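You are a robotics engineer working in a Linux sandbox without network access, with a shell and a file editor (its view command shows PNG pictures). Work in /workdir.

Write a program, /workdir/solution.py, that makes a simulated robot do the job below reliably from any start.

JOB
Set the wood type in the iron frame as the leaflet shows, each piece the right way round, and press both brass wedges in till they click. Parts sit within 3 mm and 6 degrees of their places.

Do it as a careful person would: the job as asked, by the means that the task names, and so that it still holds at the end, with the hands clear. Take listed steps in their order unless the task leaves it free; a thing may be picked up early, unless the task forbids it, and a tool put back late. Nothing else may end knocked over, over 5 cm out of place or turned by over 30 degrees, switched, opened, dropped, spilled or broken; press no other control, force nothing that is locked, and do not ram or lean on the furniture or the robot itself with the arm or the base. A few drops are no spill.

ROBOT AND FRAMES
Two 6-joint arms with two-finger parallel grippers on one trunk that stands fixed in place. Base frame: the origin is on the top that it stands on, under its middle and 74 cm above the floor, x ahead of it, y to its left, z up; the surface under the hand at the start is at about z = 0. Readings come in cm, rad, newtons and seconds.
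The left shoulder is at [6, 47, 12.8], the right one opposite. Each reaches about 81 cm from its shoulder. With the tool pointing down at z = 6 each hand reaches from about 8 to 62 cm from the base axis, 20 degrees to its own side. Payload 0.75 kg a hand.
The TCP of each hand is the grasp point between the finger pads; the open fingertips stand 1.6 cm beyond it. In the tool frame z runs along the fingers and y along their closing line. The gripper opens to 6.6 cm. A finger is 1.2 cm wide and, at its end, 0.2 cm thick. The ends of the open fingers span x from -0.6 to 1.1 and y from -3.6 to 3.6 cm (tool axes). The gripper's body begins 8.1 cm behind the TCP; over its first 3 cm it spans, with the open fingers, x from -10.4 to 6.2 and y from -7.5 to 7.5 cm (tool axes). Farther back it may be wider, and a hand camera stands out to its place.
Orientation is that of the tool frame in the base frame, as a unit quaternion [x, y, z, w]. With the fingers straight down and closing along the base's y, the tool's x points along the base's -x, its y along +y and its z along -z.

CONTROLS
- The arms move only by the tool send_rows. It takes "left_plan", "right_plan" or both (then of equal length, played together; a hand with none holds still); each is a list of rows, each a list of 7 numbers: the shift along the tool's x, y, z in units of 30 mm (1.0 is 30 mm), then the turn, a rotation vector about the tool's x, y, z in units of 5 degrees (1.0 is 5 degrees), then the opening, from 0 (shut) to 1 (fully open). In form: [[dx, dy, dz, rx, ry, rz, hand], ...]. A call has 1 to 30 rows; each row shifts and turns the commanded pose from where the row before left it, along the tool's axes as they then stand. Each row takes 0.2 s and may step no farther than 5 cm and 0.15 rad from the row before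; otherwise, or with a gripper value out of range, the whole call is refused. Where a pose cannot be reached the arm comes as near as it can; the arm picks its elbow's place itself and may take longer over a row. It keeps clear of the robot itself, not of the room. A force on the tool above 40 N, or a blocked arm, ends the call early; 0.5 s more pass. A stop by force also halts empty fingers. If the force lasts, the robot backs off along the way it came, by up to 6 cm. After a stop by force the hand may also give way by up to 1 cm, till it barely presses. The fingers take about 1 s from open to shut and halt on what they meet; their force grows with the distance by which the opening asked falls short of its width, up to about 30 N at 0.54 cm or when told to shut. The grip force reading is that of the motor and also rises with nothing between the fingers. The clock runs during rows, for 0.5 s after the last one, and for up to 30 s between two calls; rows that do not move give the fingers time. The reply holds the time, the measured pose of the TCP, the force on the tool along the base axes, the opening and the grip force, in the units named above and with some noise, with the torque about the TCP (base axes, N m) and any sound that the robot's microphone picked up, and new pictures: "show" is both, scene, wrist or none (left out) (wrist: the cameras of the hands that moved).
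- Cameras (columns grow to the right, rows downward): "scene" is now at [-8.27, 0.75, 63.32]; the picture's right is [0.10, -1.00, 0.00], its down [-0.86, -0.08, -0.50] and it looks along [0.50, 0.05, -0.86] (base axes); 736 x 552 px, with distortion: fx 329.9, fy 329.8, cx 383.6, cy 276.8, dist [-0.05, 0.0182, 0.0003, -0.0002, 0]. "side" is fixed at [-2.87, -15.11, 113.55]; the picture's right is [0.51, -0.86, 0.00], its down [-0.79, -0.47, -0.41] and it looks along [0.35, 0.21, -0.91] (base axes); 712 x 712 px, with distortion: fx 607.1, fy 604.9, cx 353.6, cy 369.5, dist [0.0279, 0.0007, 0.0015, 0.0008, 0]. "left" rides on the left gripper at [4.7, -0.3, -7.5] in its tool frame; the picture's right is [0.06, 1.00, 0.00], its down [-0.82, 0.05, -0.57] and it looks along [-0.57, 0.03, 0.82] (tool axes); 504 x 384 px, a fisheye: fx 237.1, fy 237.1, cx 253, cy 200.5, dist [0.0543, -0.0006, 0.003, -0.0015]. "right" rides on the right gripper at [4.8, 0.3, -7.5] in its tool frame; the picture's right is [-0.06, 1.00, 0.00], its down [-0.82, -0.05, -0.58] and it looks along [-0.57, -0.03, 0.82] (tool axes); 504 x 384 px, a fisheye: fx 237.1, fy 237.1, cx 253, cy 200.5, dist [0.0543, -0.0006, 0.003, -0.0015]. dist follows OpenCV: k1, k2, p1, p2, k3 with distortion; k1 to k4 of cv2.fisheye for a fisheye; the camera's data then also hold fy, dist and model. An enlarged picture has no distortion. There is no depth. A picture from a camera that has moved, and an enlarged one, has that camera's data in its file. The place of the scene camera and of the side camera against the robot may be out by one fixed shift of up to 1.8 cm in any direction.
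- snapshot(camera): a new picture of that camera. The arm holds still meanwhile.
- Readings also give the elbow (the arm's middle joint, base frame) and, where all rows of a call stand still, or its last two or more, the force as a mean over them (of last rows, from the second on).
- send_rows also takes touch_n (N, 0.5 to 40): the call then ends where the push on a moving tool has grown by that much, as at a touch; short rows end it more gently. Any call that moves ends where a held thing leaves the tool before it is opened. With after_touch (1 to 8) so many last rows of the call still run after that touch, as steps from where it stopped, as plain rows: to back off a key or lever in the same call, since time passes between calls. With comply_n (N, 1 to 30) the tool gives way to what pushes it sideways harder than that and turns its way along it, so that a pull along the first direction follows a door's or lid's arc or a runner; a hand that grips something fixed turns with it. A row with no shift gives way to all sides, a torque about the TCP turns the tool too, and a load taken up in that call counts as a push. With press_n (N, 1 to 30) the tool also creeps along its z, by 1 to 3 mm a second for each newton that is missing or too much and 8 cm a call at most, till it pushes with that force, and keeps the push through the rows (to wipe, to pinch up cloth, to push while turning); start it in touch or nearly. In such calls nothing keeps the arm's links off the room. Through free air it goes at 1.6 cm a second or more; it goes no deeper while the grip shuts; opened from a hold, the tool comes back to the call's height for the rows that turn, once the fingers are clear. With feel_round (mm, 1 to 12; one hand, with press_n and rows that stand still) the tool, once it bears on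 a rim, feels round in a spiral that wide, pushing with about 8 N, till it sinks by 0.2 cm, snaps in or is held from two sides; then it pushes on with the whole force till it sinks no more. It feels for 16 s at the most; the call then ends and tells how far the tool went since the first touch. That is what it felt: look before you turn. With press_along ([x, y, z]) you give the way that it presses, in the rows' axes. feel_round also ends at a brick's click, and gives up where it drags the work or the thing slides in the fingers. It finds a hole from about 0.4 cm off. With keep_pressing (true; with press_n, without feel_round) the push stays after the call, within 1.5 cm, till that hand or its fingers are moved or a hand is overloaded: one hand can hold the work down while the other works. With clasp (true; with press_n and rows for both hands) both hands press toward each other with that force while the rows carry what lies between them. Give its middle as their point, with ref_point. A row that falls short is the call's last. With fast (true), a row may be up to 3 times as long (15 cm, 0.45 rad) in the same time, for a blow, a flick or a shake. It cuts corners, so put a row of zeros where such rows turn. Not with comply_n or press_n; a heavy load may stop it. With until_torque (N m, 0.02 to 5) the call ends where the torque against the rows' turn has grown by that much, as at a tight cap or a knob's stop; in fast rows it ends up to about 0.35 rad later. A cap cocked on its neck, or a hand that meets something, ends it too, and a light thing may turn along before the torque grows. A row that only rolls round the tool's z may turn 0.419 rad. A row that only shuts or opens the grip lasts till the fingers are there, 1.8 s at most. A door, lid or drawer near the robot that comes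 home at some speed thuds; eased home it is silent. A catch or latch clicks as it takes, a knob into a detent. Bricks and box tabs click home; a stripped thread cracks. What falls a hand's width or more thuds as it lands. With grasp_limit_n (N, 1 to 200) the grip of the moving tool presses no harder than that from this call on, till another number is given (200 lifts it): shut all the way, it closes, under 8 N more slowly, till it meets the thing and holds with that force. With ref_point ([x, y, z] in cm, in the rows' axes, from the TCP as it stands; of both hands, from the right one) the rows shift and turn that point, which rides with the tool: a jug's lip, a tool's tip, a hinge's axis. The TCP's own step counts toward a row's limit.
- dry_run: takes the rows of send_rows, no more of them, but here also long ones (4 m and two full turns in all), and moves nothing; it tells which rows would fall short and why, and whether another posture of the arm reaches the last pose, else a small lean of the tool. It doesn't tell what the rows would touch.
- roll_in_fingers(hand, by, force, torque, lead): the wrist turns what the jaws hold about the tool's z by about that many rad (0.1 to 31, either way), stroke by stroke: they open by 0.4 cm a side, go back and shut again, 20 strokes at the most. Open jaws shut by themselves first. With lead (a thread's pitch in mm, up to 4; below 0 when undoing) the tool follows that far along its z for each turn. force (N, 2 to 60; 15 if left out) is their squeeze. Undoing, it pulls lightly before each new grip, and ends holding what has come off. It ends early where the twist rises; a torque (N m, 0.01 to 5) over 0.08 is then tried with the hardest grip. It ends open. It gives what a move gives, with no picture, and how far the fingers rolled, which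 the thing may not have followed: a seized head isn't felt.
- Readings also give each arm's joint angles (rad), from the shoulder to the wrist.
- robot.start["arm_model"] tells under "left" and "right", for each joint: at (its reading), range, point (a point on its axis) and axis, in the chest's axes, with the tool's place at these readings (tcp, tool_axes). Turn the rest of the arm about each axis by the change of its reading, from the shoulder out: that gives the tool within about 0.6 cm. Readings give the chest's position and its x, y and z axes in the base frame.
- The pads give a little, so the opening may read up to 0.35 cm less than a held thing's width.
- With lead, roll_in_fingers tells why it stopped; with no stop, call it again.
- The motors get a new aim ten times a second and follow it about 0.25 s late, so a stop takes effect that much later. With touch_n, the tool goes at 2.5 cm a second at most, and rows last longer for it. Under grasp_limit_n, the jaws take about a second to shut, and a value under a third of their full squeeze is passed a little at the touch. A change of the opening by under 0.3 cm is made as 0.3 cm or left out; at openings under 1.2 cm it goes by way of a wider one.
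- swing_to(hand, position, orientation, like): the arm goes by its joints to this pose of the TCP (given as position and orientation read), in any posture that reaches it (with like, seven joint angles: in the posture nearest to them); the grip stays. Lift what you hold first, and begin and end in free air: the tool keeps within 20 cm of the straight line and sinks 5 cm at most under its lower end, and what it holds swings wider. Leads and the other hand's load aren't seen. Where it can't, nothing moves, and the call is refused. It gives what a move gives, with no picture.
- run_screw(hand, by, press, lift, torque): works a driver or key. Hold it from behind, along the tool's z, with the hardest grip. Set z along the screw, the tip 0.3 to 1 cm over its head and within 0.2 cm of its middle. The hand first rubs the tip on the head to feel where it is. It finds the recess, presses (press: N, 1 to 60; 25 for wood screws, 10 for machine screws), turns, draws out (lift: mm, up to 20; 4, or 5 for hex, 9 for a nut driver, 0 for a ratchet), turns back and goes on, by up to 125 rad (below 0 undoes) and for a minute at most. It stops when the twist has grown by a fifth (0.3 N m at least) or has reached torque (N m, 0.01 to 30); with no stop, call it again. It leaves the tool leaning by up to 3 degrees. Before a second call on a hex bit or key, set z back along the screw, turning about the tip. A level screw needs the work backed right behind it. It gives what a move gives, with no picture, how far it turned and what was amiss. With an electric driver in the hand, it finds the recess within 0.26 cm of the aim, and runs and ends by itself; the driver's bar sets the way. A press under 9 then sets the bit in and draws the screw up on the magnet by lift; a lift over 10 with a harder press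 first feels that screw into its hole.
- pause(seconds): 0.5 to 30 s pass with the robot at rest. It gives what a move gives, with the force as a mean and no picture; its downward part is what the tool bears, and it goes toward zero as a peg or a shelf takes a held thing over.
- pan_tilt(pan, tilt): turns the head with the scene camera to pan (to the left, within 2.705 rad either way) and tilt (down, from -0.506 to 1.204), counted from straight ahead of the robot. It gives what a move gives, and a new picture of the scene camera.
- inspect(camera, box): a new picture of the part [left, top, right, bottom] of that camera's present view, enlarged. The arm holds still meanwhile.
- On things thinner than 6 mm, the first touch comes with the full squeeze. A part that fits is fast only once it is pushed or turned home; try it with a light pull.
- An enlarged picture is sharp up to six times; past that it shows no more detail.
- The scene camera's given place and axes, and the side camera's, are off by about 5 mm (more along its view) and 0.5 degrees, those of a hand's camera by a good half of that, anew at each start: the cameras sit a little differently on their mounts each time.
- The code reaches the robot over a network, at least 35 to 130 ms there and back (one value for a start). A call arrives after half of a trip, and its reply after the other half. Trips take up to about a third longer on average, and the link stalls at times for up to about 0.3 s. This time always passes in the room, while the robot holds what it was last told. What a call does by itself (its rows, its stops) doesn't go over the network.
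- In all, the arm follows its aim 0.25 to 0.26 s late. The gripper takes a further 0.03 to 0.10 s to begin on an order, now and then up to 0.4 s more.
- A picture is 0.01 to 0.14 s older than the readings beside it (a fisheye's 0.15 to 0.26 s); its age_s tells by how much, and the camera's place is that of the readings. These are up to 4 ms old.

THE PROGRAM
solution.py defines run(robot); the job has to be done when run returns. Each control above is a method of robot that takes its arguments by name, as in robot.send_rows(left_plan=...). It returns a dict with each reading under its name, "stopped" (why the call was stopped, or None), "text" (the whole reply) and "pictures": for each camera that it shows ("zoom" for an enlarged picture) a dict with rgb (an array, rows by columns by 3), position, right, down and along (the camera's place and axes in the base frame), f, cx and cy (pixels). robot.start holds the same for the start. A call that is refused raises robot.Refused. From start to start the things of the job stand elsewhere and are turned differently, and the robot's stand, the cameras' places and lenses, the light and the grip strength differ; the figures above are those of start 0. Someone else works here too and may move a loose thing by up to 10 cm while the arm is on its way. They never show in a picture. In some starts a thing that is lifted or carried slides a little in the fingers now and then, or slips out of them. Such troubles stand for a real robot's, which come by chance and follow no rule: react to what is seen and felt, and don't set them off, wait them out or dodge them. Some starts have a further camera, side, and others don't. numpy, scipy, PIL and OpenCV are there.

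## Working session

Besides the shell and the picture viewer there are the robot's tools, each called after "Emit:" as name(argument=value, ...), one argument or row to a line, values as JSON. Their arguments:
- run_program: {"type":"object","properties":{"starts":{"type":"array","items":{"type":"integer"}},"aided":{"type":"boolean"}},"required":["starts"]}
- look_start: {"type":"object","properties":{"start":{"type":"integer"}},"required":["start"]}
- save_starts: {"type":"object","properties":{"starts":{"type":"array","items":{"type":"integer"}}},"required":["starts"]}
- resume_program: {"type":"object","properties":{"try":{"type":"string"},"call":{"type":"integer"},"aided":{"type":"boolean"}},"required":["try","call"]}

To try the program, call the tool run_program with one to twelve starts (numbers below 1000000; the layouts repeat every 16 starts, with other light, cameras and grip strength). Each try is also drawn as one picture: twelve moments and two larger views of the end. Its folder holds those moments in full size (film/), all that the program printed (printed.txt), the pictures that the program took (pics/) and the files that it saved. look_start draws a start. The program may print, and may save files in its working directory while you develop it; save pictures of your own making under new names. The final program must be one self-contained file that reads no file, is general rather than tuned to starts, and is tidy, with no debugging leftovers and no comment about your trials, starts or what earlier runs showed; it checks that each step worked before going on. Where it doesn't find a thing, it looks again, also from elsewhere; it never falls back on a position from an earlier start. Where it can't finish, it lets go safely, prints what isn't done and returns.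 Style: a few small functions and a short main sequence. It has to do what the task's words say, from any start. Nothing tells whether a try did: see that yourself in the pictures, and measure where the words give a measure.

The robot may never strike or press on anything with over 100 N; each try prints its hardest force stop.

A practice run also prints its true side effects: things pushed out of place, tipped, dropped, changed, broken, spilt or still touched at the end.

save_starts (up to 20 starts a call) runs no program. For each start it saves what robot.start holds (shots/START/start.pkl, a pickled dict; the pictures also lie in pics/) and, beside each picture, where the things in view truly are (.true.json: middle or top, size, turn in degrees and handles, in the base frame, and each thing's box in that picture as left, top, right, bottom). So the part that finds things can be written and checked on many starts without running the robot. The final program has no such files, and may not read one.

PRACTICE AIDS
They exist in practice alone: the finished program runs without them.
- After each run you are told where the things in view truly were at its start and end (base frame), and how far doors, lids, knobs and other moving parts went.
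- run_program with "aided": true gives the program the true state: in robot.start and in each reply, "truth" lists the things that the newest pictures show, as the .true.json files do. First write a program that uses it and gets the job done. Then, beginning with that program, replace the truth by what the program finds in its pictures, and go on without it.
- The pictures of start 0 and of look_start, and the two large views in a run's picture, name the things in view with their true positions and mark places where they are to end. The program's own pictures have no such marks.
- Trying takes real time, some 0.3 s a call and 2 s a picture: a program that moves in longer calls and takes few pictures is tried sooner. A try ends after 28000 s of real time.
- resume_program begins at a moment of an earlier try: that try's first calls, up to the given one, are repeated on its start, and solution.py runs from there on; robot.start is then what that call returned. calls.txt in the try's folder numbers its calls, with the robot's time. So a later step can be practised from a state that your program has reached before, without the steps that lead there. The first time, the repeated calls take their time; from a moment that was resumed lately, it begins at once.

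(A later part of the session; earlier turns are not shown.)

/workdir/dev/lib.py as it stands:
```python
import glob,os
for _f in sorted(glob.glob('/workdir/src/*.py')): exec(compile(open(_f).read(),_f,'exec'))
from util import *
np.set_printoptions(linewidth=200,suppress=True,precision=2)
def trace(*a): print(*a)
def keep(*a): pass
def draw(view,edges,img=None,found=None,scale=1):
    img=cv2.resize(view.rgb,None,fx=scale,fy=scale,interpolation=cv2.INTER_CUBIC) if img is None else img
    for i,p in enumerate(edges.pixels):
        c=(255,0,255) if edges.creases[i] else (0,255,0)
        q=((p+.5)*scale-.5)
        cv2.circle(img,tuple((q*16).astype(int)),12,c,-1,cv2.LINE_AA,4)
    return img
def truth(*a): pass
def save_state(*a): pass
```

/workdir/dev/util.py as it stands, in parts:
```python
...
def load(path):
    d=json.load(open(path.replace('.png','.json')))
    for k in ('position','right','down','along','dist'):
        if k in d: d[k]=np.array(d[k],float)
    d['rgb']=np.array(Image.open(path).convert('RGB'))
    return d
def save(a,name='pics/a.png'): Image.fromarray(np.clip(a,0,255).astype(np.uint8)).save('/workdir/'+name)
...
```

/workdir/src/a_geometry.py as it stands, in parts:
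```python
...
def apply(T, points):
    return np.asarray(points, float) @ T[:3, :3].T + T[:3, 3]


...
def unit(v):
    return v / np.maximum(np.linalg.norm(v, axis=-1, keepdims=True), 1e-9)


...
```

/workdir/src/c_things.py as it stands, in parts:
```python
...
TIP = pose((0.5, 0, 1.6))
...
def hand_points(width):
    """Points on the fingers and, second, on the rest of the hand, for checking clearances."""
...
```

Emit:
run_program(
  starts=[1000,1001,1002,1003,1004,1005,1006,1007,1008,1009,1010,1011],
  aided=false,
)

```text
start 1000: the program ran to its end; ended at 1070 s after 495 calls; force stops 0; side effects: none; picture: runs/044_start1000/film.png
truly, at the start (base frame, cm): star type block middle [14.6, -9.7, 1.2], turned -105.0 degrees; letter s type block middle [22.2, 30.8, 1.2], turned -51.0 degrees; letter k type block middle [23.2, 24.3, 1.2], turned -2.0 degrees; letter n type block middle [36.6, 44.0, 1.2], turned 98.0 degrees; letter a type block middle [28.8, 21.1, 1.2], turned -176.0 degrees; letter h type block middle [11.0, 32.9, 1.2], turned 69.0 degrees; letter t type block middle [51.5, 28.4, 1.2], turned 115.0 degrees; heart type block middle [43.5, 13.6, 1.2], turned 31.0 degrees; diamond border strip middle [18.8, -25.1, 1.2], turned -62.0 degrees; spacing stick middle [37.4, -28.1, 0.7], turned -162.0 degrees; spacing stick middle [35.1, -51.3, 0.7], turned -118.0 degrees; long brass wedge middle [22.4, -39.9, 0.9], turned 44.0 degrees; short brass wedge middle [44.6, -42.7, 0.9], turned -78.0 degrees; type layout card middle [64.6, 20.4, 10.7], turned -88.0 degrees; leaflet middle [65.1, -24.9, 13.3], turned -93.0 degrees
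truly, at the end (base frame, cm): star type block middle [35.2, 4.5, 3.2], turned -90.0 degrees; letter s type block middle [35.1, 2.1, 3.2], turned 90.0 degrees; letter k type block middle [35.1, -0.5, 3.2], turned -90.0 degrees; letter n type block middle [35.1, -3.2, 3.2], turned 90.0 degrees; letter a type block middle [35.1, -6.1, 3.2], turned -90.0 degrees; letter h type block middle [35.1, -8.9, 3.2], turned -90.0 degrees; letter t type block middle [35.1, -11.4, 3.2], turned -90.0 degrees; heart type block middle [35.1, -13.7, 3.2], turned -90.0 degrees; diamond border strip middle [39.9, -5.0, 3.2], turned -90.0 degrees; spacing stick middle [38.3, -5.0, 2.7], turned -90.0 degrees; spacing stick middle [32.0, -5.0, 2.7], turned -90.0 degrees; long brass wedge middle [29.9, -5.0, 3.1], turned 90.0 degrees; short brass wedge middle [35.1, -15.9, 3.1], turned -90.0 degrees
The type is set, and both wedges have clicked.

start 1001: the program ran to its end; ended at 1475 s after 685 calls; force stops 0; side effects: none; picture: runs/044_start1001/film.png
truly, at the start (base frame, cm): star type block middle [46.3, 6.0, 1.2], turned 133.0 degrees; letter s type block middle [23.8, 6.8, 1.2], turned -91.0 degrees; letter k type block middle [47.2, 15.9, 1.2], turned -57.0 degrees; letter n type block middle [16.4, 31.7, 1.2], turned -45.0 degrees; letter a type block middle [33.6, 7.5, 1.2], turned -10.0 degrees; letter h type block middle [17.5, 0.9, 1.2], turned -30.0 degrees; letter t type block middle [21.7, 22.7, 1.2], turned -76.0 degrees; heart type block middle [33.8, 29.0, 1.2], turned 129.0 degrees; diamond border strip middle [39.5, -42.8, 1.2], turned -95.0 degrees; spacing stick middle [30.5, -63.3, 0.7], turned -2.0 degrees; spacing stick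 middle [18.4, -33.5, 0.7], turned -29.0 degrees; long brass wedge middle [46.0, -37.6, 0.9], turned 108.0 degrees; short brass wedge middle [44.8, -54.0, 0.9], turned -54.0 degrees; leaflet middle [61.2, -35.6, 13.3], turned -95.0 degrees; type layout card middle [65.7, 7.7, 10.7], turned -96.0 degrees
truly, at the end (base frame, cm): star type block middle [35.1, -5.5, 3.2], turned -90.0 degrees; letter s type block middle [35.1, -7.9, 3.2], turned -90.0 degrees; letter k type block middle [35.1, -10.5, 3.2], turned -90.0 degrees; letter n type block middle [35.1, -13.2, 3.2], turned 90.0 degrees; letter a type block middle [35.1, -16.1, 3.2], turned -90.0 degrees; letter h type block middle [35.1, -18.9, 3.2], turned -90.0 degrees; letter t type block middle [35.1, -21.4, 3.2], turned -90.0 degrees; heart type block middle [35.1, -23.7, 3.2], turned -90.0 degrees; diamond border strip middle [39.9, -15.0, 3.2], turned -90.0 degrees; spacing stick middle [38.3, -15.0, 2.7], turned 90.0 degrees; spacing stick middle [31.9, -15.0, 2.7], turned -90.0 degrees; long brass wedge middle [29.9, -15.0, 3.1], turned 90.0 degrees; short brass wedge middle [35.1, -25.9, 3.1], turned -90.0 degrees; leaflet middle [61.2, -35.6, 13.3], turned -95.0 degrees
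Looking again, because the diamond strip is not where it was.
Looking again, because the diamond strip is not where it was.
Looking again, because the star block is not where it was.
The type is set, and both wedges have clicked.

start 1002: the program ran to its end; ended at 1061 s after 477 calls; force stops 0; side effects: none; picture: runs/044_start1002/film.png
truly, at the start (base frame, cm): star type block middle [40.7, 50.3, 1.2], turned -178.0 degrees; letter s type block middle [25.0, 36.6, 1.2], turned -73.0 degrees; letter k type block middle [46.2, 25.1, 1.2], turned -132.0 degrees; letter n type block middle [30.8, 55.0, 1.2], turned -113.0 degrees; letter a type block middle [12.0, 32.2, 1.2], turned 89.0 degrees; letter h type block middle [14.0, 8.0, 1.2], turned 54.0 degrees; letter t type block middle [27.4, 28.4, 1.2], turned -122.0 degrees; heart type block middle [41.6, 36.5, 1.2], turned 33.0 degrees; diamond border strip middle [27.5, -13.1, 1.2], turned -6.0 degrees; spacing stick middle [38.9, -21.7, 0.7], turned 171.0 degrees; spacing stick middle [26.3, -30.3, 0.7], turned 11.0 degrees; long brass wedge middle [28.2, -38.9, 0.9], turned -132.0 degrees; short brass wedge middle [46.4, -38.0, 0.9], turned 108.0 degrees; leaflet middle [64.0, -14.2, 13.3], turned -93.0 degrees; type layout card middle [65.6, 30.0, 10.7], turned -93.0 degrees
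truly, at the end (base frame, cm): star type block middle [35.2, 14.5, 3.2], turned -90.0 degrees; letter s type block middle [35.1, 12.1, 3.2], turned -90.0 degrees; letter k type block middle [35.1, 9.5, 3.2], turned -90.0 degrees; letter n type block middle [35.1, 6.8, 3.2], turned 90.0 degrees; letter a type block middle [35.1, 3.9, 3.2], turned -90.0 degrees; letter h type block middle [35.1, 1.1, 3.2], turned 90.0 degrees; letter t type block middle [35.1, -1.4, 3.2], turned -90.0 degrees; heart type block middle [35.1, -3.7, 3.2], turned -90.0 degrees; diamond border strip middle [40.0, 5.0, 3.2], turned -90.0 degrees; spacing stick middle [38.3, 5.0, 2.7], turned 90.0 degrees; spacing stick middle [32.0, 4.9, 2.7], turned -90.0 degrees; long brass wedge middle [30.0, 5.0, 3.1], turned 89.0 degrees; short brass wedge middle [35.1, -5.9, 3.1], turned -90.0 degrees
The type is set, and both wedges have clicked.

start 1003: the program ran to its end; ended at 1188 s after 569 calls; force stops 0; side effects: none; picture: runs/044_start1003/film.png
truly, at the start (base frame, cm): star type block middle [47.2, 8.6, 1.2], turned 170.0 degrees; letter s type block middle [27.1, 21.9, 1.2], turned 16.0 degrees; letter k type block middle [14.8, -4.6, 1.2], turned 5.0 degrees; letter n type block middle [14.1, 25.0, 1.2], turned -110.0 degrees; letter a type block middle [24.2, 32.8, 1.2], turned -70.0 degrees; letter h type block middle [45.6, 0.4, 1.2], turned -12.0 degrees; letter t type block middle [40.1, 18.7, 1.2], turned 27.0 degrees; heart type block middle [45.5, 23.9, 1.2], turned 88.0 degrees; diamond border strip middle [40.6, -18.8, 1.2], turned 45.0 degrees; spacing stick middle [9.8, -17.8, 0.7], turned 142.0 degrees; spacing stick middle [34.3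, -51.0, 0.7], turned 2.0 degrees; long brass wedge middle [24.2, -39.5, 0.9], turned -94.0 degrees; short brass wedge middle [40.5, -33.7, 0.9], turned 109.0 degrees; leaflet middle [60.5, -20.8, 13.3], turned -91.0 degrees; type layout card middle [61.4, 20.9, 10.7], turned -85.0 degrees
truly, at the end (base frame, cm): star type block middle [30.2, 9.5, 3.2], turned -90.0 degrees; letter s type block middle [30.1, 7.1, 3.2], turned 90.0 degrees; letter k type block middle [30.1, 4.5, 3.2], turned -90.0 degrees; letter n type block middle [30.1, 1.8, 3.2], turned -90.0 degrees; letter a type block middle [30.1, -1.1, 3.2], turned -90.0 degrees; letter h type block middle [30.1, -3.9, 3.2], turned -90.0 degrees; letter t type block middle [30.1, -6.4, 3.2], turned -90.0 degrees; heart type block middle [30.1, -8.7, 3.2], turned -90.0 degrees; diamond border strip middle [35.0, 0.0, 3.2], turned 90.0 degrees; spacing stick middle [27.0, 0.0, 2.7], turned 90.0 degrees; spacing stick middle [33.3, 0.0, 2.7], turned 90.0 degrees; long brass wedge middle [24.9, 0.0, 3.1], turned 90.0 degrees; short brass wedge middle [30.1, -10.9, 3.1], turned -90.0 degrees
Looking again, because the right arm was stopped: stopped in row 7 (right hand): the held thing left the tool; the commanded pose is now the measured one.
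The type is set, and both wedges have clicked.

start 1004: the program ran to its end; ended at 1498 s after 683 calls; force stops 0; side effects: none; picture: runs/044_start1004/film.png
truly, at the start (base frame, cm): star type block middle [27.9, 49.1, 1.2], turned 172.0 degrees; letter s type block middle [42.8, 14.3, 1.2], turned 163.0 degrees; letter k type block middle [44.1, -1.0, 1.2], turned -146.0 degrees; letter n type block middle [15.2, 27.1, 1.2], turned -4.0 degrees; letter a type block middle [36.1, 19.9, 1.2], turned -88.0 degrees; letter h type block middle [40.4, 37.2, 1.2], turned -163.0 degrees; letter t type block middle [18.1, 10.6, 1.2], turned -86.0 degrees; heart type block middle [24.5, 39.3, 1.2], turned -11.0 degrees; diamond border strip middle [30.6, -36.1, 1.2], turned 171.0 degrees; spacing stick middle [21.8, -24.8, 0.7], turned 0.0 degrees; spacing stick middle [23.7, -29.5, 0.7], turned 179.0 degrees; long brass wedge middle [24.1, -44.9, 0.9], turned 93.0 degrees; short brass wedge middle [30.9, -44.1, 0.9], turned 30.0 degrees; type layout card middle [57.0, 26.0, 10.7], turned -99.0 degrees; leaflet middle [60.4, -20.0, 13.3], turned -87.0 degrees
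truly, at the end (base frame, cm): star type block middle [30.2, 9.5, 3.2], turned -90.0 degrees; letter s type block middle [30.2, 7.1, 3.2], turned -90.0 degrees; letter k type block middle [30.2, 4.5, 3.2], turned -90.0 degrees; letter n type block middle [30.2, 1.8, 3.2], turned -90.0 degrees; letter a type block middle [30.1, -1.1, 3.2], turned -90.0 degrees; letter h type block middle [30.1, -3.9, 3.2], turned 90.0 degrees; letter t type block middle [30.1, -6.4, 3.2], turned -90.0 degrees; heart type block middle [30.1, -8.7, 3.2], turned -90.0 degrees; diamond border strip middle [35.0, 0.0, 3.2], turned -90.0 degrees; spacing stick middle [27.0, 0.0, 2.7], turned 90.0 degrees; spacing stick middle [33.3, 0.0, 2.7], turned 90.0 degrees; long brass wedge middle [18.6, -52.7, 0.9], turned 109.0 degrees; short brass wedge middle [30.9, -44.1, 0.9], turned 30.0 degrees; type layout card middle [57.0, 26.0, 10.7], turned -99.0 degrees
Looking again, because the left arm was stopped: out of reach.
Looking again, because the long wedge is not where it was.
Looking again, because the right arm was stopped: out of reach.
Looking again, because no hand can get at the long wedge.
Looking again, because no hand can get at the long wedge.
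Looking again, because the right arm was stopped: out of reach.
Looking again, because no hand can get at the long wedge.
Looking again, because no hand can get at the long wedge.
Not done: the long wedge is not in its place.
Not done: the short wedge is not in its place.

start 1005: the program ran to its end; ended at 1197 s after 561 calls; force stops 0; side effects: none; picture: runs/044_start1005/film.png
truly, at the start (base frame, cm): star type block middle [18.0, 12.2, 1.2], turned 102.0 degrees; letter s type block middle [13.2, 30.3, 1.2], turned 135.0 degrees; letter k type block middle [43.8, -11.0, 1.2], turned -11.0 degrees; letter n type block middle [33.7, 18.9, 1.2], turned -18.0 degrees; letter a type block middle [40.2, 48.0, 1.2], turned 140.0 degrees; letter h type block middle [16.8, -9.2, 1.2], turned 154.0 degrees; letter t type block middle [23.3, 23.3, 1.2], turned 147.0 degrees; heart type block middle [43.4, -1.0, 1.2], turned 10.0 degrees; diamond border strip middle [34.8, -20.5, 1.2], turned 4.0 degrees; spacing stick middle [28.2, -27.4, 0.7], turned -14.0 degrees; spacing stick middle [35.2, -41.8, 0.7], turned -15.0 degrees; long brass wedge middle [10.9, -32.6, 0.9], turned -18.0 degrees; short brass wedge middle [31.4, -34.9, 0.9], turned 106.0 degrees; type layout card middle [57.5, 26.1, 10.7], turned -85.0 degrees; leaflet middle [58.3, -19.8, 13.3], turned -89.0 degrees
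truly, at the end (base frame, cm): star type block middle [30.1, 9.5, 3.2], turned -90.0 degrees; letter s type block middle [30.1, 7.0, 3.2], turned 90.0 degrees; letter k type block middle [30.1, 4.5, 3.2], turned -90.0 degrees; letter n type block middle [30.1, 1.8, 3.2], turned -90.0 degrees; letter a type block middle [30.1, -1.1, 3.2], turned -90.0 degrees; letter h type block middle [30.1, -3.9, 3.2], turned 90.0 degrees; letter t type block middle [30.1, -6.4, 3.2], turned -90.0 degrees; heart type block middle [30.1, -8.7, 3.2], turned -90.0 degrees; diamond border strip middle [35.0, 0.0, 3.2], turned -90.0 degrees; spacing stick middle [27.0, 0.0, 2.7], turned 90.0 degrees; spacing stick middle [33.3, 0.0, 2.7], turned -90.0 degrees; long brass wedge middle [24.9, 0.0, 3.1], turned 90.0 degrees; short brass wedge middle [30.1, -10.9, 3.1], turned -90.0 degrees
Looking again, because the T block is not where it was.
The type is set, and both wedges have clicked.

start 1006: the program ran to its end; ended at 1289 s after 591 calls; force stops 0; side effects: none; picture: runs/044_start1006/film.png
truly, at the start (base frame, cm): star type block middle [31.7, 10.8, 1.2], turned -139.0 degrees; letter s type block middle [26.5, 19.4, 1.2], turned -134.0 degrees; letter k type block middle [15.6, 0.5, 1.2], turned 17.0 degrees; letter n type block middle [36.5, 21.1, 1.2], turned 164.0 degrees; letter a type block middle [32.6, 35.6, 1.2], turned 47.0 degrees; letter h type block middle [45.5, -0.5, 1.2], turned 149.0 degrees; letter t type block middle [19.7, 28.8, 1.2], turned 151.0 degrees; heart type block middle [15.6, 35.7, 1.2], turned -132.0 degrees; diamond border strip middle [13.3, -26.1, 1.2], turned 3.0 degrees; spacing stick middle [28.5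, -34.0, 0.7], turned 2.0 degrees; spacing stick middle [38.4, -54.8, 0.7], turned 104.0 degrees; long brass wedge middle [19.3, -41.9, 0.9], turned 119.0 degrees; short brass wedge middle [29.7, -52.2, 0.9], turned 15.0 degrees; leaflet middle [56.6, -28.7, 13.3], turned -89.0 degrees; type layout card middle [60.5, 13.3, 10.7], turned -87.0 degrees
truly, at the end (base frame, cm): star type block middle [30.1, -0.5, 3.2], turned -90.0 degrees; letter s type block middle [30.1, -2.9, 3.2], turned -90.0 degrees; letter k type block middle [30.1, -5.5, 3.2], turned -90.0 degrees; letter n type block middle [30.1, -8.2, 3.2], turned -90.0 degrees; letter a type block middle [30.1, -11.1, 3.2], turned -90.0 degrees; letter h type block middle [30.1, -13.9, 3.2], turned 90.0 degrees; letter t type block middle [30.1, -16.4, 3.2], turned -90.0 degrees; heart type block middle [30.1, -18.7, 3.2], turned -90.0 degrees; diamond border strip middle [34.9, -10.1, 3.2], turned -90.0 degrees; spacing stick middle [26.9, -10.0, 2.7], turned 90.0 degrees; spacing stick middle [33.3, -10.0, 2.7], turned 90.0 degrees; long brass wedge middle [24.9, -10.0, 3.1], turned 90.0 degrees; short brass wedge middle [30.1, -20.9, 3.1], turned -90.0 degrees; leaflet middle [56.6, -28.7, 13.3], turned -89.0 degrees
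Looking again, because the left hand met something on its way down.
The type is set, and both wedges have clicked.

start 1007: the program ran to its end; ended at 1210 s after 558 calls; force stops 0; side effects: none; picture: runs/044_start1007/film.png
truly, at the start (base frame, cm): star type block middle [33.3, 44.3, 1.2], turned -105.0 degrees; letter s type block middle [30.7, 26.1, 1.2], turned 161.0 degrees; letter k type block middle [39.4, 23.9, 1.2], turned 143.0 degrees; letter n type block middle [37.8, 33.5, 1.2], turned 126.0 degrees; letter a type block middle [45.4, 14.6, 1.2], turned -94.0 degrees; letter h type block middle [46.7, -1.5, 1.2], turned -96.0 degrees; letter t type block middle [16.3, 34.4, 1.2], turned 135.0 degrees; heart type block middle [34.3, 14.5, 1.2], turned 122.0 degrees; diamond border strip middle [18.6, -27.9, 1.2], turned -76.0 degrees; spacing stick middle [40.5, -32.8, 0.7], turned -1.0 degrees; spacing stick middle [36.2, -41.5, 0.7], turned -3.0 degrees; long brass wedge middle [30.6, -54.2, 0.9], turned -14.0 degrees; short brass wedge middle [38.0, -47.0, 0.9], turned -56.0 degrees; type layout card middle [64.4, 21.7, 10.7], turned -85.0 degrees; leaflet middle [65.1, -23.4, 13.3], turned -89.0 degrees
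truly, at the end (base frame, cm): star type block middle [35.1, 4.5, 3.2], turned -90.0 degrees; letter s type block middle [35.1, 2.1, 3.2], turned -90.0 degrees; letter k type block middle [35.1, -0.5, 3.2], turned -90.0 degrees; letter n type block middle [35.1, -3.2, 3.2], turned 90.0 degrees; letter a type block middle [35.1, -6.1, 3.2], turned -90.0 degrees; letter h type block middle [35.1, -8.9, 3.2], turned 90.0 degrees; letter t type block middle [35.1, -11.4, 3.2], turned -90.0 degrees; heart type block middle [35.1, -13.7, 3.2], turned -90.0 degrees; diamond border strip middle [39.9, -5.0, 3.2], turned -90.0 degrees; spacing stick middle [31.9, -5.0, 2.7], turned 90.0 degrees; spacing stick middle [38.3, -5.0, 2.7], turned 90.0 degrees; long brass wedge middle [29.9, -5.0, 3.1], turned 90.0 degrees; short brass wedge middle [35.1, -15.9, 3.1], turned -90.0 degrees
Looking again, because the K block is not where it was.
The type is set, and both wedges have clicked.

start 1008: the program ran to its end; ended at 1174 s after 535 calls; force stops 0; side effects: none; picture: runs/044_start1008/film.png
truly, at the start (base frame, cm): star type block middle [16.2, 28.2, 1.2], turned -61.0 degrees; letter s type block middle [43.1, 44.9, 1.2], turned 151.0 degrees; letter k type block middle [15.9, 22.1, 1.2], turned 122.0 degrees; letter n type block middle [31.8, 52.8, 1.2], turned -43.0 degrees; letter a type block middle [26.3, 47.2, 1.2], turned 87.0 degrees; letter h type block middle [30.9, 26.8, 1.2], turned 162.0 degrees; letter t type block middle [42.9, 32.6, 1.2], turned 56.0 degrees; heart type block middle [18.0, 14.1, 1.2], turned -5.0 degrees; diamond border strip middle [25.1, -12.3, 1.2], turned -8.0 degrees; spacing stick middle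 [35.3, -32.7, 0.7], turned -157.0 degrees; spacing stick middle [35.7, -22.5, 0.7], turned -2.0 degrees; long brass wedge middle [31.8, -44.2, 0.9], turned -135.0 degrees; short brass wedge middle [44.9, -46.5, 0.9], turned -168.0 degrees; leaflet middle [63.8, -16.6, 13.3], turned -88.0 degrees; type layout card middle [64.9, 26.3, 10.7], turned -98.0 degrees
truly, at the end (base frame, cm): star type block middle [35.1, 14.5, 3.2], turned -90.0 degrees; letter s type block middle [35.1, 12.1, 3.2], turned 90.0 degrees; letter k type block middle [35.1, 9.5, 3.2], turned -90.0 degrees; letter n type block middle [35.1, 6.8, 3.2], turned -90.0 degrees; letter a type block middle [35.1, 3.9, 3.2], turned -90.0 degrees; letter h type block middle [35.1, 1.1, 3.2], turned 90.0 degrees; letter t type block middle [35.1, -1.4, 3.2], turned -90.0 degrees; heart type block middle [35.0, -3.7, 3.2], turned -90.0 degrees; diamond border strip middle [40.0, 5.0, 3.2], turned -90.0 degrees; spacing stick middle [31.9, 4.9, 2.7], turned 90.0 degrees; spacing stick middle [38.3, 5.0, 2.7], turned -90.0 degrees; long brass wedge middle [30.0, 5.0, 3.1], turned 90.0 degrees; short brass wedge middle [35.1, -5.9, 3.1], turned -90.0 degrees
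The type is set, and both wedges have clicked.

start 1009: the program ran to its end; ended at 1257 s after 584 calls; force stops 0; side effects: none; picture: runs/044_start1009/film.png
truly, at the start (base frame, cm): star type block middle [9.0, 0.5, 1.2], turned 55.0 degrees; letter s type block middle [26.4, 29.6, 1.2], turned -109.0 degrees; letter k type block middle [29.0, 13.5, 1.2], turned -26.0 degrees; letter n type block middle [20.8, 20.5, 1.2], turned -155.0 degrees; letter a type block middle [42.4, 18.4, 1.2], turned 113.0 degrees; letter h type block middle [39.5, 12.1, 1.2], turned -68.0 degrees; letter t type block middle [34.4, 24.2, 1.2], turned -18.0 degrees; heart type block middle [31.0, 35.6, 1.2], turned -136.0 degrees; diamond border strip middle [9.9, -24.7, 1.2], turned 160.0 degrees; spacing stick middle [34.9, -39.8, 0.7], turned 2.0 degrees; spacing stick middle [34.1, -47.1, 0.7], turned 162.0 degrees; long brass wedge middle [26.7, -63.0, 0.9], turned -98.0 degrees; short brass wedge middle [28.9, -56.1, 0.9], turned -171.0 degrees; leaflet middle [58.8, -30.1, 13.3], turned -95.0 degrees; type layout card middle [56.8, 18.1, 10.7], turned -93.0 degrees
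truly, at the end (base frame, cm): star type block middle [30.1, -0.5, 3.2], turned -90.0 degrees; letter s type block middle [30.1, -2.9, 3.2], turned -90.0 degrees; letter k type block middle [30.1, -5.5, 3.2], turned -90.0 degrees; letter n type block middle [30.1, -8.2, 3.2], turned -90.0 degrees; letter a type block middle [30.1, -11.1, 3.2], turned -90.0 degrees; letter h type block middle [30.1, -13.9, 3.2], turned -90.0 degrees; letter t type block middle [30.1, -16.4, 3.2], turned -90.0 degrees; heart type block middle [30.1, -18.7, 3.2], turned -90.0 degrees; diamond border strip middle [34.9, -10.0, 3.2], turned 90.0 degrees; spacing stick middle [26.9, -10.0, 2.7], turned 90.0 degrees; spacing stick middle [33.3, -10.0, 2.7], turned -90.0 degrees; long brass wedge middle [24.9, -10.0, 3.1], turned 90.0 degrees; short brass wedge middle [30.1, -20.9, 3.1], turned -90.0 degrees; leaflet middle [58.8, -30.1, 13.3], turned -95.0 degrees
Looking again, because the H block is not where it was.
The type is set, and both wedges have clicked.

start 1010: the program ran to its end; ended at 1169 s after 545 calls; force stops 0; side effects: none; picture: runs/044_start1010/film.png
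truly, at the start (base frame, cm): star type block middle [39.9, 39.8, 1.2], turned 36.0 degrees; letter s type block middle [49.3, 7.9, 1.2], turned 156.0 degrees; letter k type block middle [23.7, 17.9, 1.2], turned 110.0 degrees; letter n type block middle [38.0, 33.4, 1.2], turned 74.0 degrees; letter a type block middle [38.0, 14.7, 1.2], turned 63.0 degrees; letter h type block middle [30.6, 30.0, 1.2], turned 25.0 degrees; letter t type block middle [18.9, 6.6, 1.2], turned 52.0 degrees; heart type block middle [16.2, 29.6, 1.2], turned -144.0 degrees; diamond border strip middle [41.1, -27.1, 1.2], turned -179.0 degrees; spacing stick middle [19.5, -11.5, 0.7], turned -103.0 degrees; spacing stick middle [24.8, -37.3, 0.7], turned 7.0 degrees; long brass wedge middle [40.1, -50.4, 0.9], turned 49.0 degrees; short brass wedge middle [46.2, -51.2, 0.9], turned 40.0 degrees; type layout card middle [65.0, 20.2, 10.7], turned -100.0 degrees; leaflet middle [64.6, -29.4, 13.3], turned -94.0 degrees
truly, at the end (base frame, cm): star type block middle [35.1, 4.5, 3.2], turned -90.0 degrees; letter s type block middle [35.1, 2.1, 3.2], turned 90.0 degrees; letter k type block middle [35.1, -0.5, 3.2], turned -90.0 degrees; letter n type block middle [35.1, -3.2, 3.2], turned 90.0 degrees; letter a type block middle [35.1, -6.1, 3.2], turned -90.0 degrees; letter h type block middle [35.1, -8.9, 3.2], turned 90.0 degrees; letter t type block middle [35.1, -11.4, 3.2], turned -90.0 degrees; heart type block middle [35.1, -13.7, 3.2], turned -90.0 degrees; diamond border strip middle [39.9, -5.0, 3.2], turned -90.0 degrees; spacing stick middle [31.9, -5.0, 2.7], turned -90.0 degrees; spacing stick middle [38.3, -5.0, 2.7], turned 90.0 degrees; long brass wedge middle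 [29.9, -5.0, 3.1], turned 90.0 degrees; short brass wedge middle [35.1, -15.9, 3.1], turned -90.0 degrees
Looking again, because the heart block is not where it was.
The type is set, and both wedges have clicked.

start 1011: the program ran to its end; ended at 998 s after 485 calls; force stops 0; side effects: none; picture: runs/044_start1011/film.png
truly, at the start (base frame, cm): star type block middle [18.3, 33.9, 1.2], turned -60.0 degrees; letter s type block middle [37.1, 22.2, 1.2], turned 88.0 degrees; letter k type block middle [38.6, 33.8, 1.2], turned -112.0 degrees; letter n type block middle [25.9, 31.5, 1.2], turned 153.0 degrees; letter a type block middle [38.3, 14.6, 1.2], turned -6.0 degrees; letter h type block middle [32.2, 27.7, 1.2], turned -152.0 degrees; letter t type block middle [39.3, -4.3, 1.2], turned -25.0 degrees; heart type block middle [27.4, 20.2, 1.2], turned 8.0 degrees; diamond border strip middle [10.7, 1.0, 1.2], turned -91.0 degrees; spacing stick middle [5.8, -23.5, 0.7], turned -159.0 degrees; spacing stick middle [29.0, -52.0, 0.7], turned 21.0 degrees; long brass wedge middle [29.6, -40.8, 0.9], turned 40.0 degrees; short brass wedge middle [29.4, -27.7, 0.9], turned 124.0 degrees; leaflet middle [54.3, -24.2, 13.3], turned -93.0 degrees; type layout card middle [55.3, 19.9, 10.7], turned -100.0 degrees
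truly, at the end (base frame, cm): star type block middle [25.2, 9.5, 3.2], turned -90.0 degrees; letter s type block middle [25.2, 7.1, 3.2], turned 90.0 degrees; letter k type block middle [25.1, 4.5, 3.2], turned -90.0 degrees; letter n type block middle [25.1, 1.8, 3.2], turned 90.0 degrees; letter a type block middle [25.1, -1.1, 3.2], turned -90.0 degrees; letter h type block middle [25.1, -3.9, 3.2], turned -90.0 degrees; letter t type block middle [25.1, -6.4, 3.2], turned -90.0 degrees; heart type block middle [25.1, -8.7, 3.2], turned -90.0 degrees; diamond border strip middle [30.0, 0.0, 3.2], turned -90.0 degrees; spacing stick middle [22.0, 0.0, 2.7], turned -90.0 degrees; spacing stick middle [28.3, 0.0, 2.7], turned 90.0 degrees; long brass wedge middle [19.9, 0.0, 3.1], turned -90.0 degrees; short brass wedge middle [25.1, -10.9, 3.1], turned -90.0 degrees; ink pad middle [51.5, -56.0, 0.8], turned -82.0 degrees; leaflet middle [54.3, -24.2, 13.3], turned -93.0 degrees
The type is set, and both wedges have clicked.
```

```bash
cd /workdir; ls runs/044_start1004 | head; ls runs/044_start1004/pics | tail -30 | tr '\n' ' '; wc -l runs/044_start1004/calls.txt; cat dev/t_plan.py | head -50
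```

```text
calls.txt
film
film.png
pics
printed.txt
solution.py
685_zoom.json 685_zoom.png 686_zoom.json 686_zoom.png 689_right.json 689_right.png 697_right.json 697_right.png 705_scene.json 705_scene.png 706_zoom.json 706_zoom.png 707_scene.json 707_scene.png 708_zoom.json 708_zoom.png 709_scene.json 709_scene.png 710_zoom.json 710_zoom.png 711_zoom.json 711_zoom.png 714_right.json 714_right.png 722_right.json 722_right.png 732_scene.json 732_scene.png 733_zoom.json 733_zoom.png 682 runs/044_start1004/calls.txt
from cases import *
import time
lib.trace=lambda *a:None
for run,log,c in cases('next_move','019_start9'):
    if 'heart' not in c['piece']: continue
    b=restore(log,c,c['heights']); p=b.by[c['piece']]
    for k in range(5):
        t=time.time(); m=next_move(b,p); print(m.arm.side,m.final,m.target[:3,3],m.target[2,:3],'%.1f s'%(time.time()-t)); p.pose=m.target; p.moves+=1
        if m.final: break
    break
```

View /workdir/runs/044_start1004/film.png

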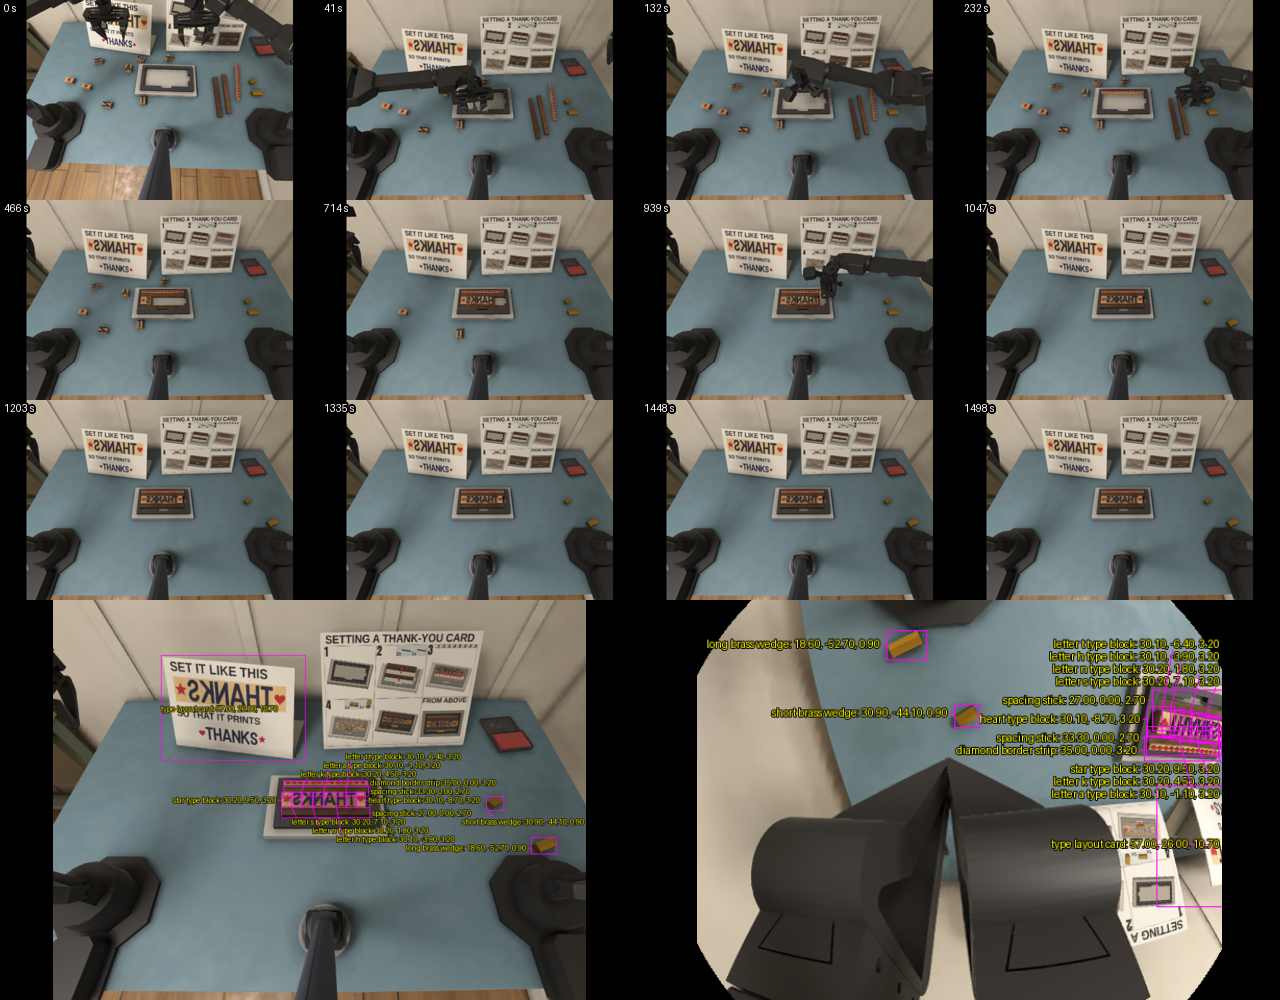

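```bash
cd /workdir/dev && export OMP_NUM_THREADS=1 && cat > t_moves.py <<'E'
import pickle,glob,numpy as np
np.set_printoptions(precision=1,suppress=True,linewidth=200)
rows=[];nr=0
for f in sorted(glob.glob('/workdir/runs/0[1-4]*/log.pkl')):
    try: L=pickle.load(open(f,'rb'))
    except Exception: continue
    if not L[0][2].get('truth') or len(L)<300: continue
    nr+=1
    first={t['name']:np.array(t['centre']) for t in L[0][2]['truth'] if 'stick' not in t['name'] and 'card' not in t['name'] and 'leaflet' not in t['name'] and 'pad' not in t['name']}
    done=set()
    for i,(n,kw,r) in enumerate(L):
        for t in r.get('truth') or []:
            k=t['name']
            if k in first and k not in done:
                c=np.array(t['centre']); d=np.linalg.norm(c-first[k])
                if d>0.5:
                    done.add(k)
                    w=min(r.get('left_width',9),r.get('right_width',9))
                    near=min(np.linalg.norm(np.array(r.get(s+'_position',[99,99,99]))-c) for s in('left','right'))
                    if abs(c[2]-first[k][2])<0.15 and 2<d<11 and near>3: rows.append((np.hypot(c[0]-6,abs(c[1])-47),np.hypot(first[k][0]-6,abs(first[k][1])-47),d,f.split('/')[-2],k,c))
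print(nr,len(rows))
for r in sorted(rows,key=lambda r:r[0])[:14]: print('%.1f from %.1f by %.1f'%r[:3],*r[3:])
print(np.percentile([r[2] for r in rows],[0,25,50,75,100]))
print('min x',sorted(r[5][0] for r in rows)[:5],'max x',sorted(r[5][0] for r in rows)[-5:],'y',sorted(r[5][1] for r in rows)[:4],sorted(r[5][1] for r in rows)[-4:])
E
python t_moves.py; cd ..; python - <<'E'
from PIL import Image
im=Image.open('/workdir/runs/044_start1004/pics/709_scene.png'); im.resize((1104,828)).save('/workdir/pics/a.png')
E
```

```text
154 32
17.7 from 21.5 by 3.9 016_start6 long brass wedge [ 19.5 -35.5   0.9]
19.7 from 24.8 by 8.2 039_start245 star type block [23.6 55.9  1.2]
20.6 from 28.9 by 8.4 019_start14 letter a type block [25.4 40.   1.2]
20.8 from 16.3 by 6.5 021_start31 letter t type block [14.7 28.1  1.2]
22.8 from 26.9 by 5.7 020_start28 diamond border strip [ 25.1 -34.6   1.2]
23.7 from 17.3 by 8.4 037_start228 star type block [28.7 40.2  1.2]
29.3 from 31.6 by 9.4 036_start212 diamond border strip [ 15.  -19.1   1.2]
29.5 from 22.9 by 7.5 043_start255 diamond border strip [ 18.8 -20.4   1.2]
32.2 from 40.3 by 8.1 021_start34 diamond border strip [ 34.1 -31.2   1.2]
32.8 from 39.3 by 6.8 036_start221 letter h type block [ 16.7 -16.    1.2]
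33.8 from 39.8 by 7.0 032_start10 letter h type block [ 9.6 13.4  1.2]
33.9 from 40.4 by 8.2 040_start2 short brass wedge [ 39.9 -46.    0.9]
34.2 from 38.8 by 5.1 036_start213 diamond border strip [ 27.6 -20.5   1.2]
36.4 from 41.1 by 7.4 020_start25 long brass wedge [ 39.8 -33.5   0.9]
[ 3.9  5.8  6.9  8.1 10. ]
min x [np.float64(9.6), np.float64(10.4), np.float64(11.0), np.float64(11.6), np.float64(13.2)] max x [np.float64(44.7), np.float64(46.0), np.float64(46.6), np.float64(47.3), np.float64(49.6)] y [np.float64(-46.0), np.float64(-44.8), np.float64(-44.0), np.float64(-35.5)] [np.float64(28.1), np.float64(40.0), np.float64(40.2), np.float64(55.9)]
```

View /workdir/pics/a.png

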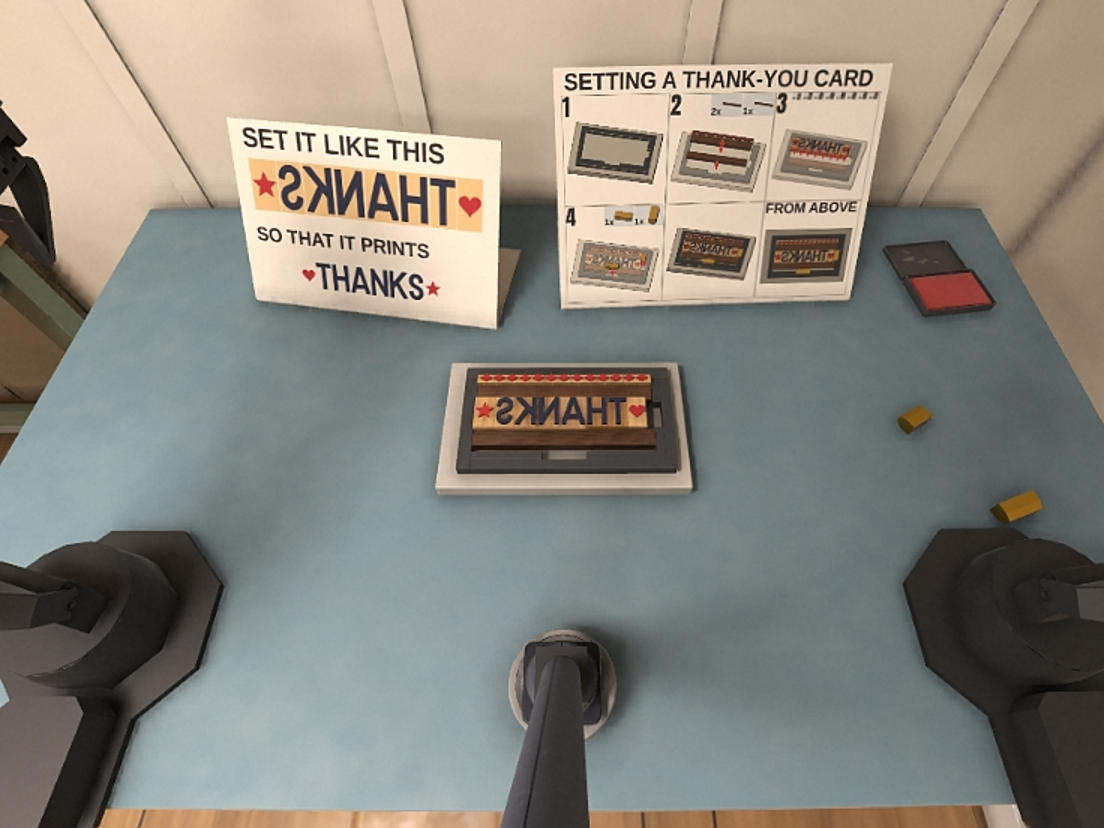

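```bash
cd /workdir/dev && export OMP_NUM_THREADS=1 && cat > t_dry8.py <<'E'
from lib import *
import pickle
TB,EB,TO,EO=pickle.load(open('dry_prep.pkl','rb'))
ev,near=pickle.load(open('dry_real.pkl','rb'))
near=[r for r in near if np.hypot(*r[2][:2,3])<19]
def pts(Ts,ws):
    L=[[apply(T@TIP,p) for p in hand_points(round(w,1))] for T,w in zip(Ts,ws)]
    return np.array([l[0] for l in L]),np.array([l[1] for l in L])
PB=pts(TB,[6.6]*len(TB)); PE=pts([r[2] for r in ev],[r[4] for r in ev]); PN=pts([r[2] for r in near],[r[4] for r in near])
S=np.array([0,0,12.8])
def dseg(P,a,b):
    u=b-a; t=np.clip(((P-a)*u).sum(-1)/((u*u).sum(-1)+1e-9),0,1); return np.linalg.norm(P-a-t[...,None]*u,axis=-1)
def hull(P,ax,ay,ad,z0,phi,h):
    x,y=np.abs(P[...,0]),np.abs(P[...,1]); r=np.max([x-ax,y-ay,(x+y)/2**.5-ad],0); z=P[...,2]
    return np.max([r,r*np.cos(phi)+(z-z0)*np.sin(phi),z-h],0)
def parts(p,P,E):
    return np.array([hull(P[0],*p[:6]).min(1),hull(P[1],*p[:6]).min(1)-p[6],dseg(P[0],S,E[:,None]).min(1)-p[7],dseg(P[1],S,E[:,None]).min(1)-p[8]])
EE,EN=np.array([r[3] for r in ev]),np.array([r[3] for r in near])
for p in ([11.5,11.5,11.5,3,.8,10,0,4,4],[12,12,12,7,.8,12,0,4,4]):
    r=least_squares(lambda p:np.r_[parts(p,PB,EB).min(0),parts(p,PE,EE).min(0),np.minimum(0,parts(p,PN,EN).min(0))],p,loss='soft_l1',f_scale=.5,max_nfev=40)
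    e=parts(r.x,PB,EB); print(r.cost,r.x,np.percentile(e.min(0),[0,5,25,50,75,95,100]),np.bincount(e.argmin(0)),'\nevents',parts(r.x,PE,EE).min(0),'\nfine',np.sort(parts(r.x,PN,EN).min(0))[[0,5,10,20,40,80,160]])
# low poses only: where is the nearest finger point at the boundary
lo=TB[:,2,3]<4.5
for T,F in list(zip(TB[lo],PB[0][lo]))[:40]:
    x,y=np.abs(F[:,0]),np.abs(F[:,1]); rho=np.max([x,y,(x+y)/2**.5],0); tip=rho[:12].min()
    out=unit(T[:3,3]*(1,1,0)); print('z %.1f dir %3.0f lean-in %4.0f closing-radial %.2f tip rho %.1f r %.1f  min rho %.1f at z %.1f'%(T[2,3],np.degrees(np.arctan2(abs(T[1,3]),T[0,3])),np.degrees(np.arcsin(-T[:3,2]@out)),abs(T[:3,1]@out),tip,np.hypot(x,y)[:12].min(),rho.min(),F[rho.argmin(),2]))
E
python t_dry8.py
```

```text
51.05585571791994 [12.31 11.58 12.83 15.08 -0.22  8.73 -0.44  4.73  4.31] [-1.43 -0.64 -0.26 -0.04  0.28  0.8   1.69] [565  45  98  23] 
events [ 0.79  0.79 -0.44 -0.32 -0.12  0.27  0.3   0.16 -0.13  0.35  0.06 -0.15  0.19] 
fine [-0.19  0.05  0.29  0.33  0.4   0.66  0.98]
6.772713581110721 [   10.93    10.39    11.43 19735.79     3.14    17.86     0.01     4.24     2.93] [-0.93 -0.04 -0.03 -0.01  0.05  0.23  1.13] [500 196  35] 
events [ 0.01  0.    0.04 -0.02 -0.03 -0.03 -0.03 -0.04 -0.04 -0.04 -0.05 -0.04 -0.01] 
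fine [-0.05 -0.05 -0.05 -0.04 -0.04 -0.02  0.02]
z 2.2 dir  23 lean-in    1 closing-radial 0.99 tip rho 12.9 r 13.9  min rho 9.9 at z 8.5
z 2.7 dir  17 lean-in   -6 closing-radial 0.28 tip rho 17.4 r 18.1  min rho 13.1 at z 10.2
z 3.1 dir  65 lean-in   12 closing-radial 0.94 tip rho 10.2 r 10.6  min rho 9.4 at z 4.6
z 2.0 dir  23 lean-in  -19 closing-radial 0.93 tip rho 18.2 r 18.9  min rho 12.2 at z 5.6
z 3.1 dir  34 lean-in    0 closing-radial 0.20 tip rho 13.2 r 13.2  min rho 11.7 at z 9.3
z 3.9 dir  22 lean-in  -11 closing-radial 0.84 tip rho 15.2 r 16.0  min rho 9.8 at z 8.3
z 3.7 dir  50 lean-in    0 closing-radial 0.87 tip rho 13.9 r 14.0  min rho 10.0 at z 9.9
z 2.1 dir   5 lean-in    0 closing-radial 0.15 tip rho 12.7 r 13.4  min rho 11.1 at z 8.3
z 4.3 dir  47 lean-in    2 closing-radial 0.97 tip rho 14.1 r 14.1  min rho 10.2 at z 10.9
z 3.1 dir  68 lean-in    0 closing-radial 1.00 tip rho 12.1 r 13.0  min rho 9.1 at z 9.3
z 2.3 dir  70 lean-in   43 closing-radial 0.18 tip rho 10.4 r 10.5  min rho 10.4 at z 1.8
z 2.7 dir   2 lean-in   20 closing-radial 0.81 tip rho 11.7 r 11.7  min rho 11.1 at z 7.6
z 3.7 dir  23 lean-in  -10 closing-radial 0.97 tip rho 15.0 r 15.5  min rho 10.6 at z 9.7
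z 2.9 dir  20 lean-in    0 closing-radial 0.79 tip rho 14.3 r 14.9  min rho 10.1 at z 9.1
z 2.5 dir  56 lean-in  -22 closing-radial 0.22 tip rho 17.8 r 17.8  min rho 12.9 at z 8.8
z 4.0 dir   7 lean-in   -6 closing-radial 0.34 tip rho 12.7 r 12.8  min rho 10.6 at z 8.6
z 4.2 dir  62 lean-in   -6 closing-radial 0.99 tip rho 13.6 r 14.2  min rho 9.3 at z 9.6
z 4.2 dir  39 lean-in  -33 closing-radial 0.40 tip rho 23.5 r 24.3  min rho 15.8 at z 8.4
z 4.2 dir  90 lean-in    0 closing-radial 0.99 tip rho 13.1 r 13.1  min rho 9.2 at z 10.4
z 4.0 dir  50 lean-in    4 closing-radial 0.41 tip rho 12.2 r 12.2  min rho 11.2 at z 5.2
z 4.1 dir  18 lean-in   20 closing-radial 0.59 tip rho 10.2 r 10.3  min rho 10.2 at z 2.7
z 3.4 dir  79 lean-in  -20 closing-radial 0.93 tip rho 17.4 r 17.7  min rho 11.4 at z 6.8
z 4.4 dir  12 lean-in   -0 closing-radial 1.00 tip rho 13.9 r 14.1  min rho 10.0 at z 11.0
z 2.6 dir  62 lean-in    0 closing-radial 0.52 tip rho 12.6 r 13.0  min rho 9.5 at z 8.8
z 2.3 dir  37 lean-in    0 closing-radial 0.82 tip rho 14.1 r 14.1  min rho 10.5 at z 8.5
z 4.3 dir  16 lean-in   -5 closing-radial 0.30 tip rho 13.3 r 14.0  min rho 11.5 at z 10.1
z 2.8 dir  66 lean-in   30 closing-radial 0.49 tip rho 10.4 r 10.5  min rho 10.4 at z 2.1
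z 4.1 dir  56 lean-in    0 closing-radial 0.75 tip rho 12.7 r 13.3  min rho 9.5 at z 10.3
z 2.7 dir  26 lean-in    0 closing-radial 0.73 tip rho 13.6 r 14.4  min rho 10.9 at z 8.9
z 4.2 dir  47 lean-in  -10 closing-radial 0.84 tip rho 15.8 r 16.0  min rho 10.0 at z 9.1
z 2.6 dir  32 lean-in   -0 closing-radial 0.99 tip rho 13.7 r 14.0  min rho 9.7 at z 8.9
z 2.1 dir  63 lean-in    7 closing-radial 0.42 tip rho 12.2 r 12.3  min rho 11.3 at z 8.6
z 2.7 dir   4 lean-in  -23 closing-radial 0.82 tip rho 19.0 r 19.0  min rho 12.2 at z 5.5
z 2.5 dir   9 lean-in    0 closing-radial 0.04 tip rho 12.0 r 12.8  min rho 11.2 at z 8.7
z 2.0 dir  32 lean-in  -35 closing-radial 0.33 tip rho 26.4 r 26.5  min rho 19.0 at z 5.2
z 2.2 dir  25 lean-in  -18 closing-radial 0.79 tip rho 17.0 r 17.9  min rho 11.0 at z 6.3
z 2.5 dir  17 lean-in    8 closing-radial 0.04 tip rho 11.6 r 11.6  min rho 11.5 at z 9.0
z 4.5 dir  92 lean-in    5 closing-radial 0.95 tip rho 12.7 r 12.8  min rho 9.8 at z 11.1
z 3.5 dir  51 lean-in    0 closing-radial 0.57 tip rho 13.9 r 13.9  min rho 10.9 at z 9.7
z 2.1 dir  18 lean-in  -29 closing-radial 0.69 tip rho 20.9 r 21.1  min rho 12.7 at z 4.7
```

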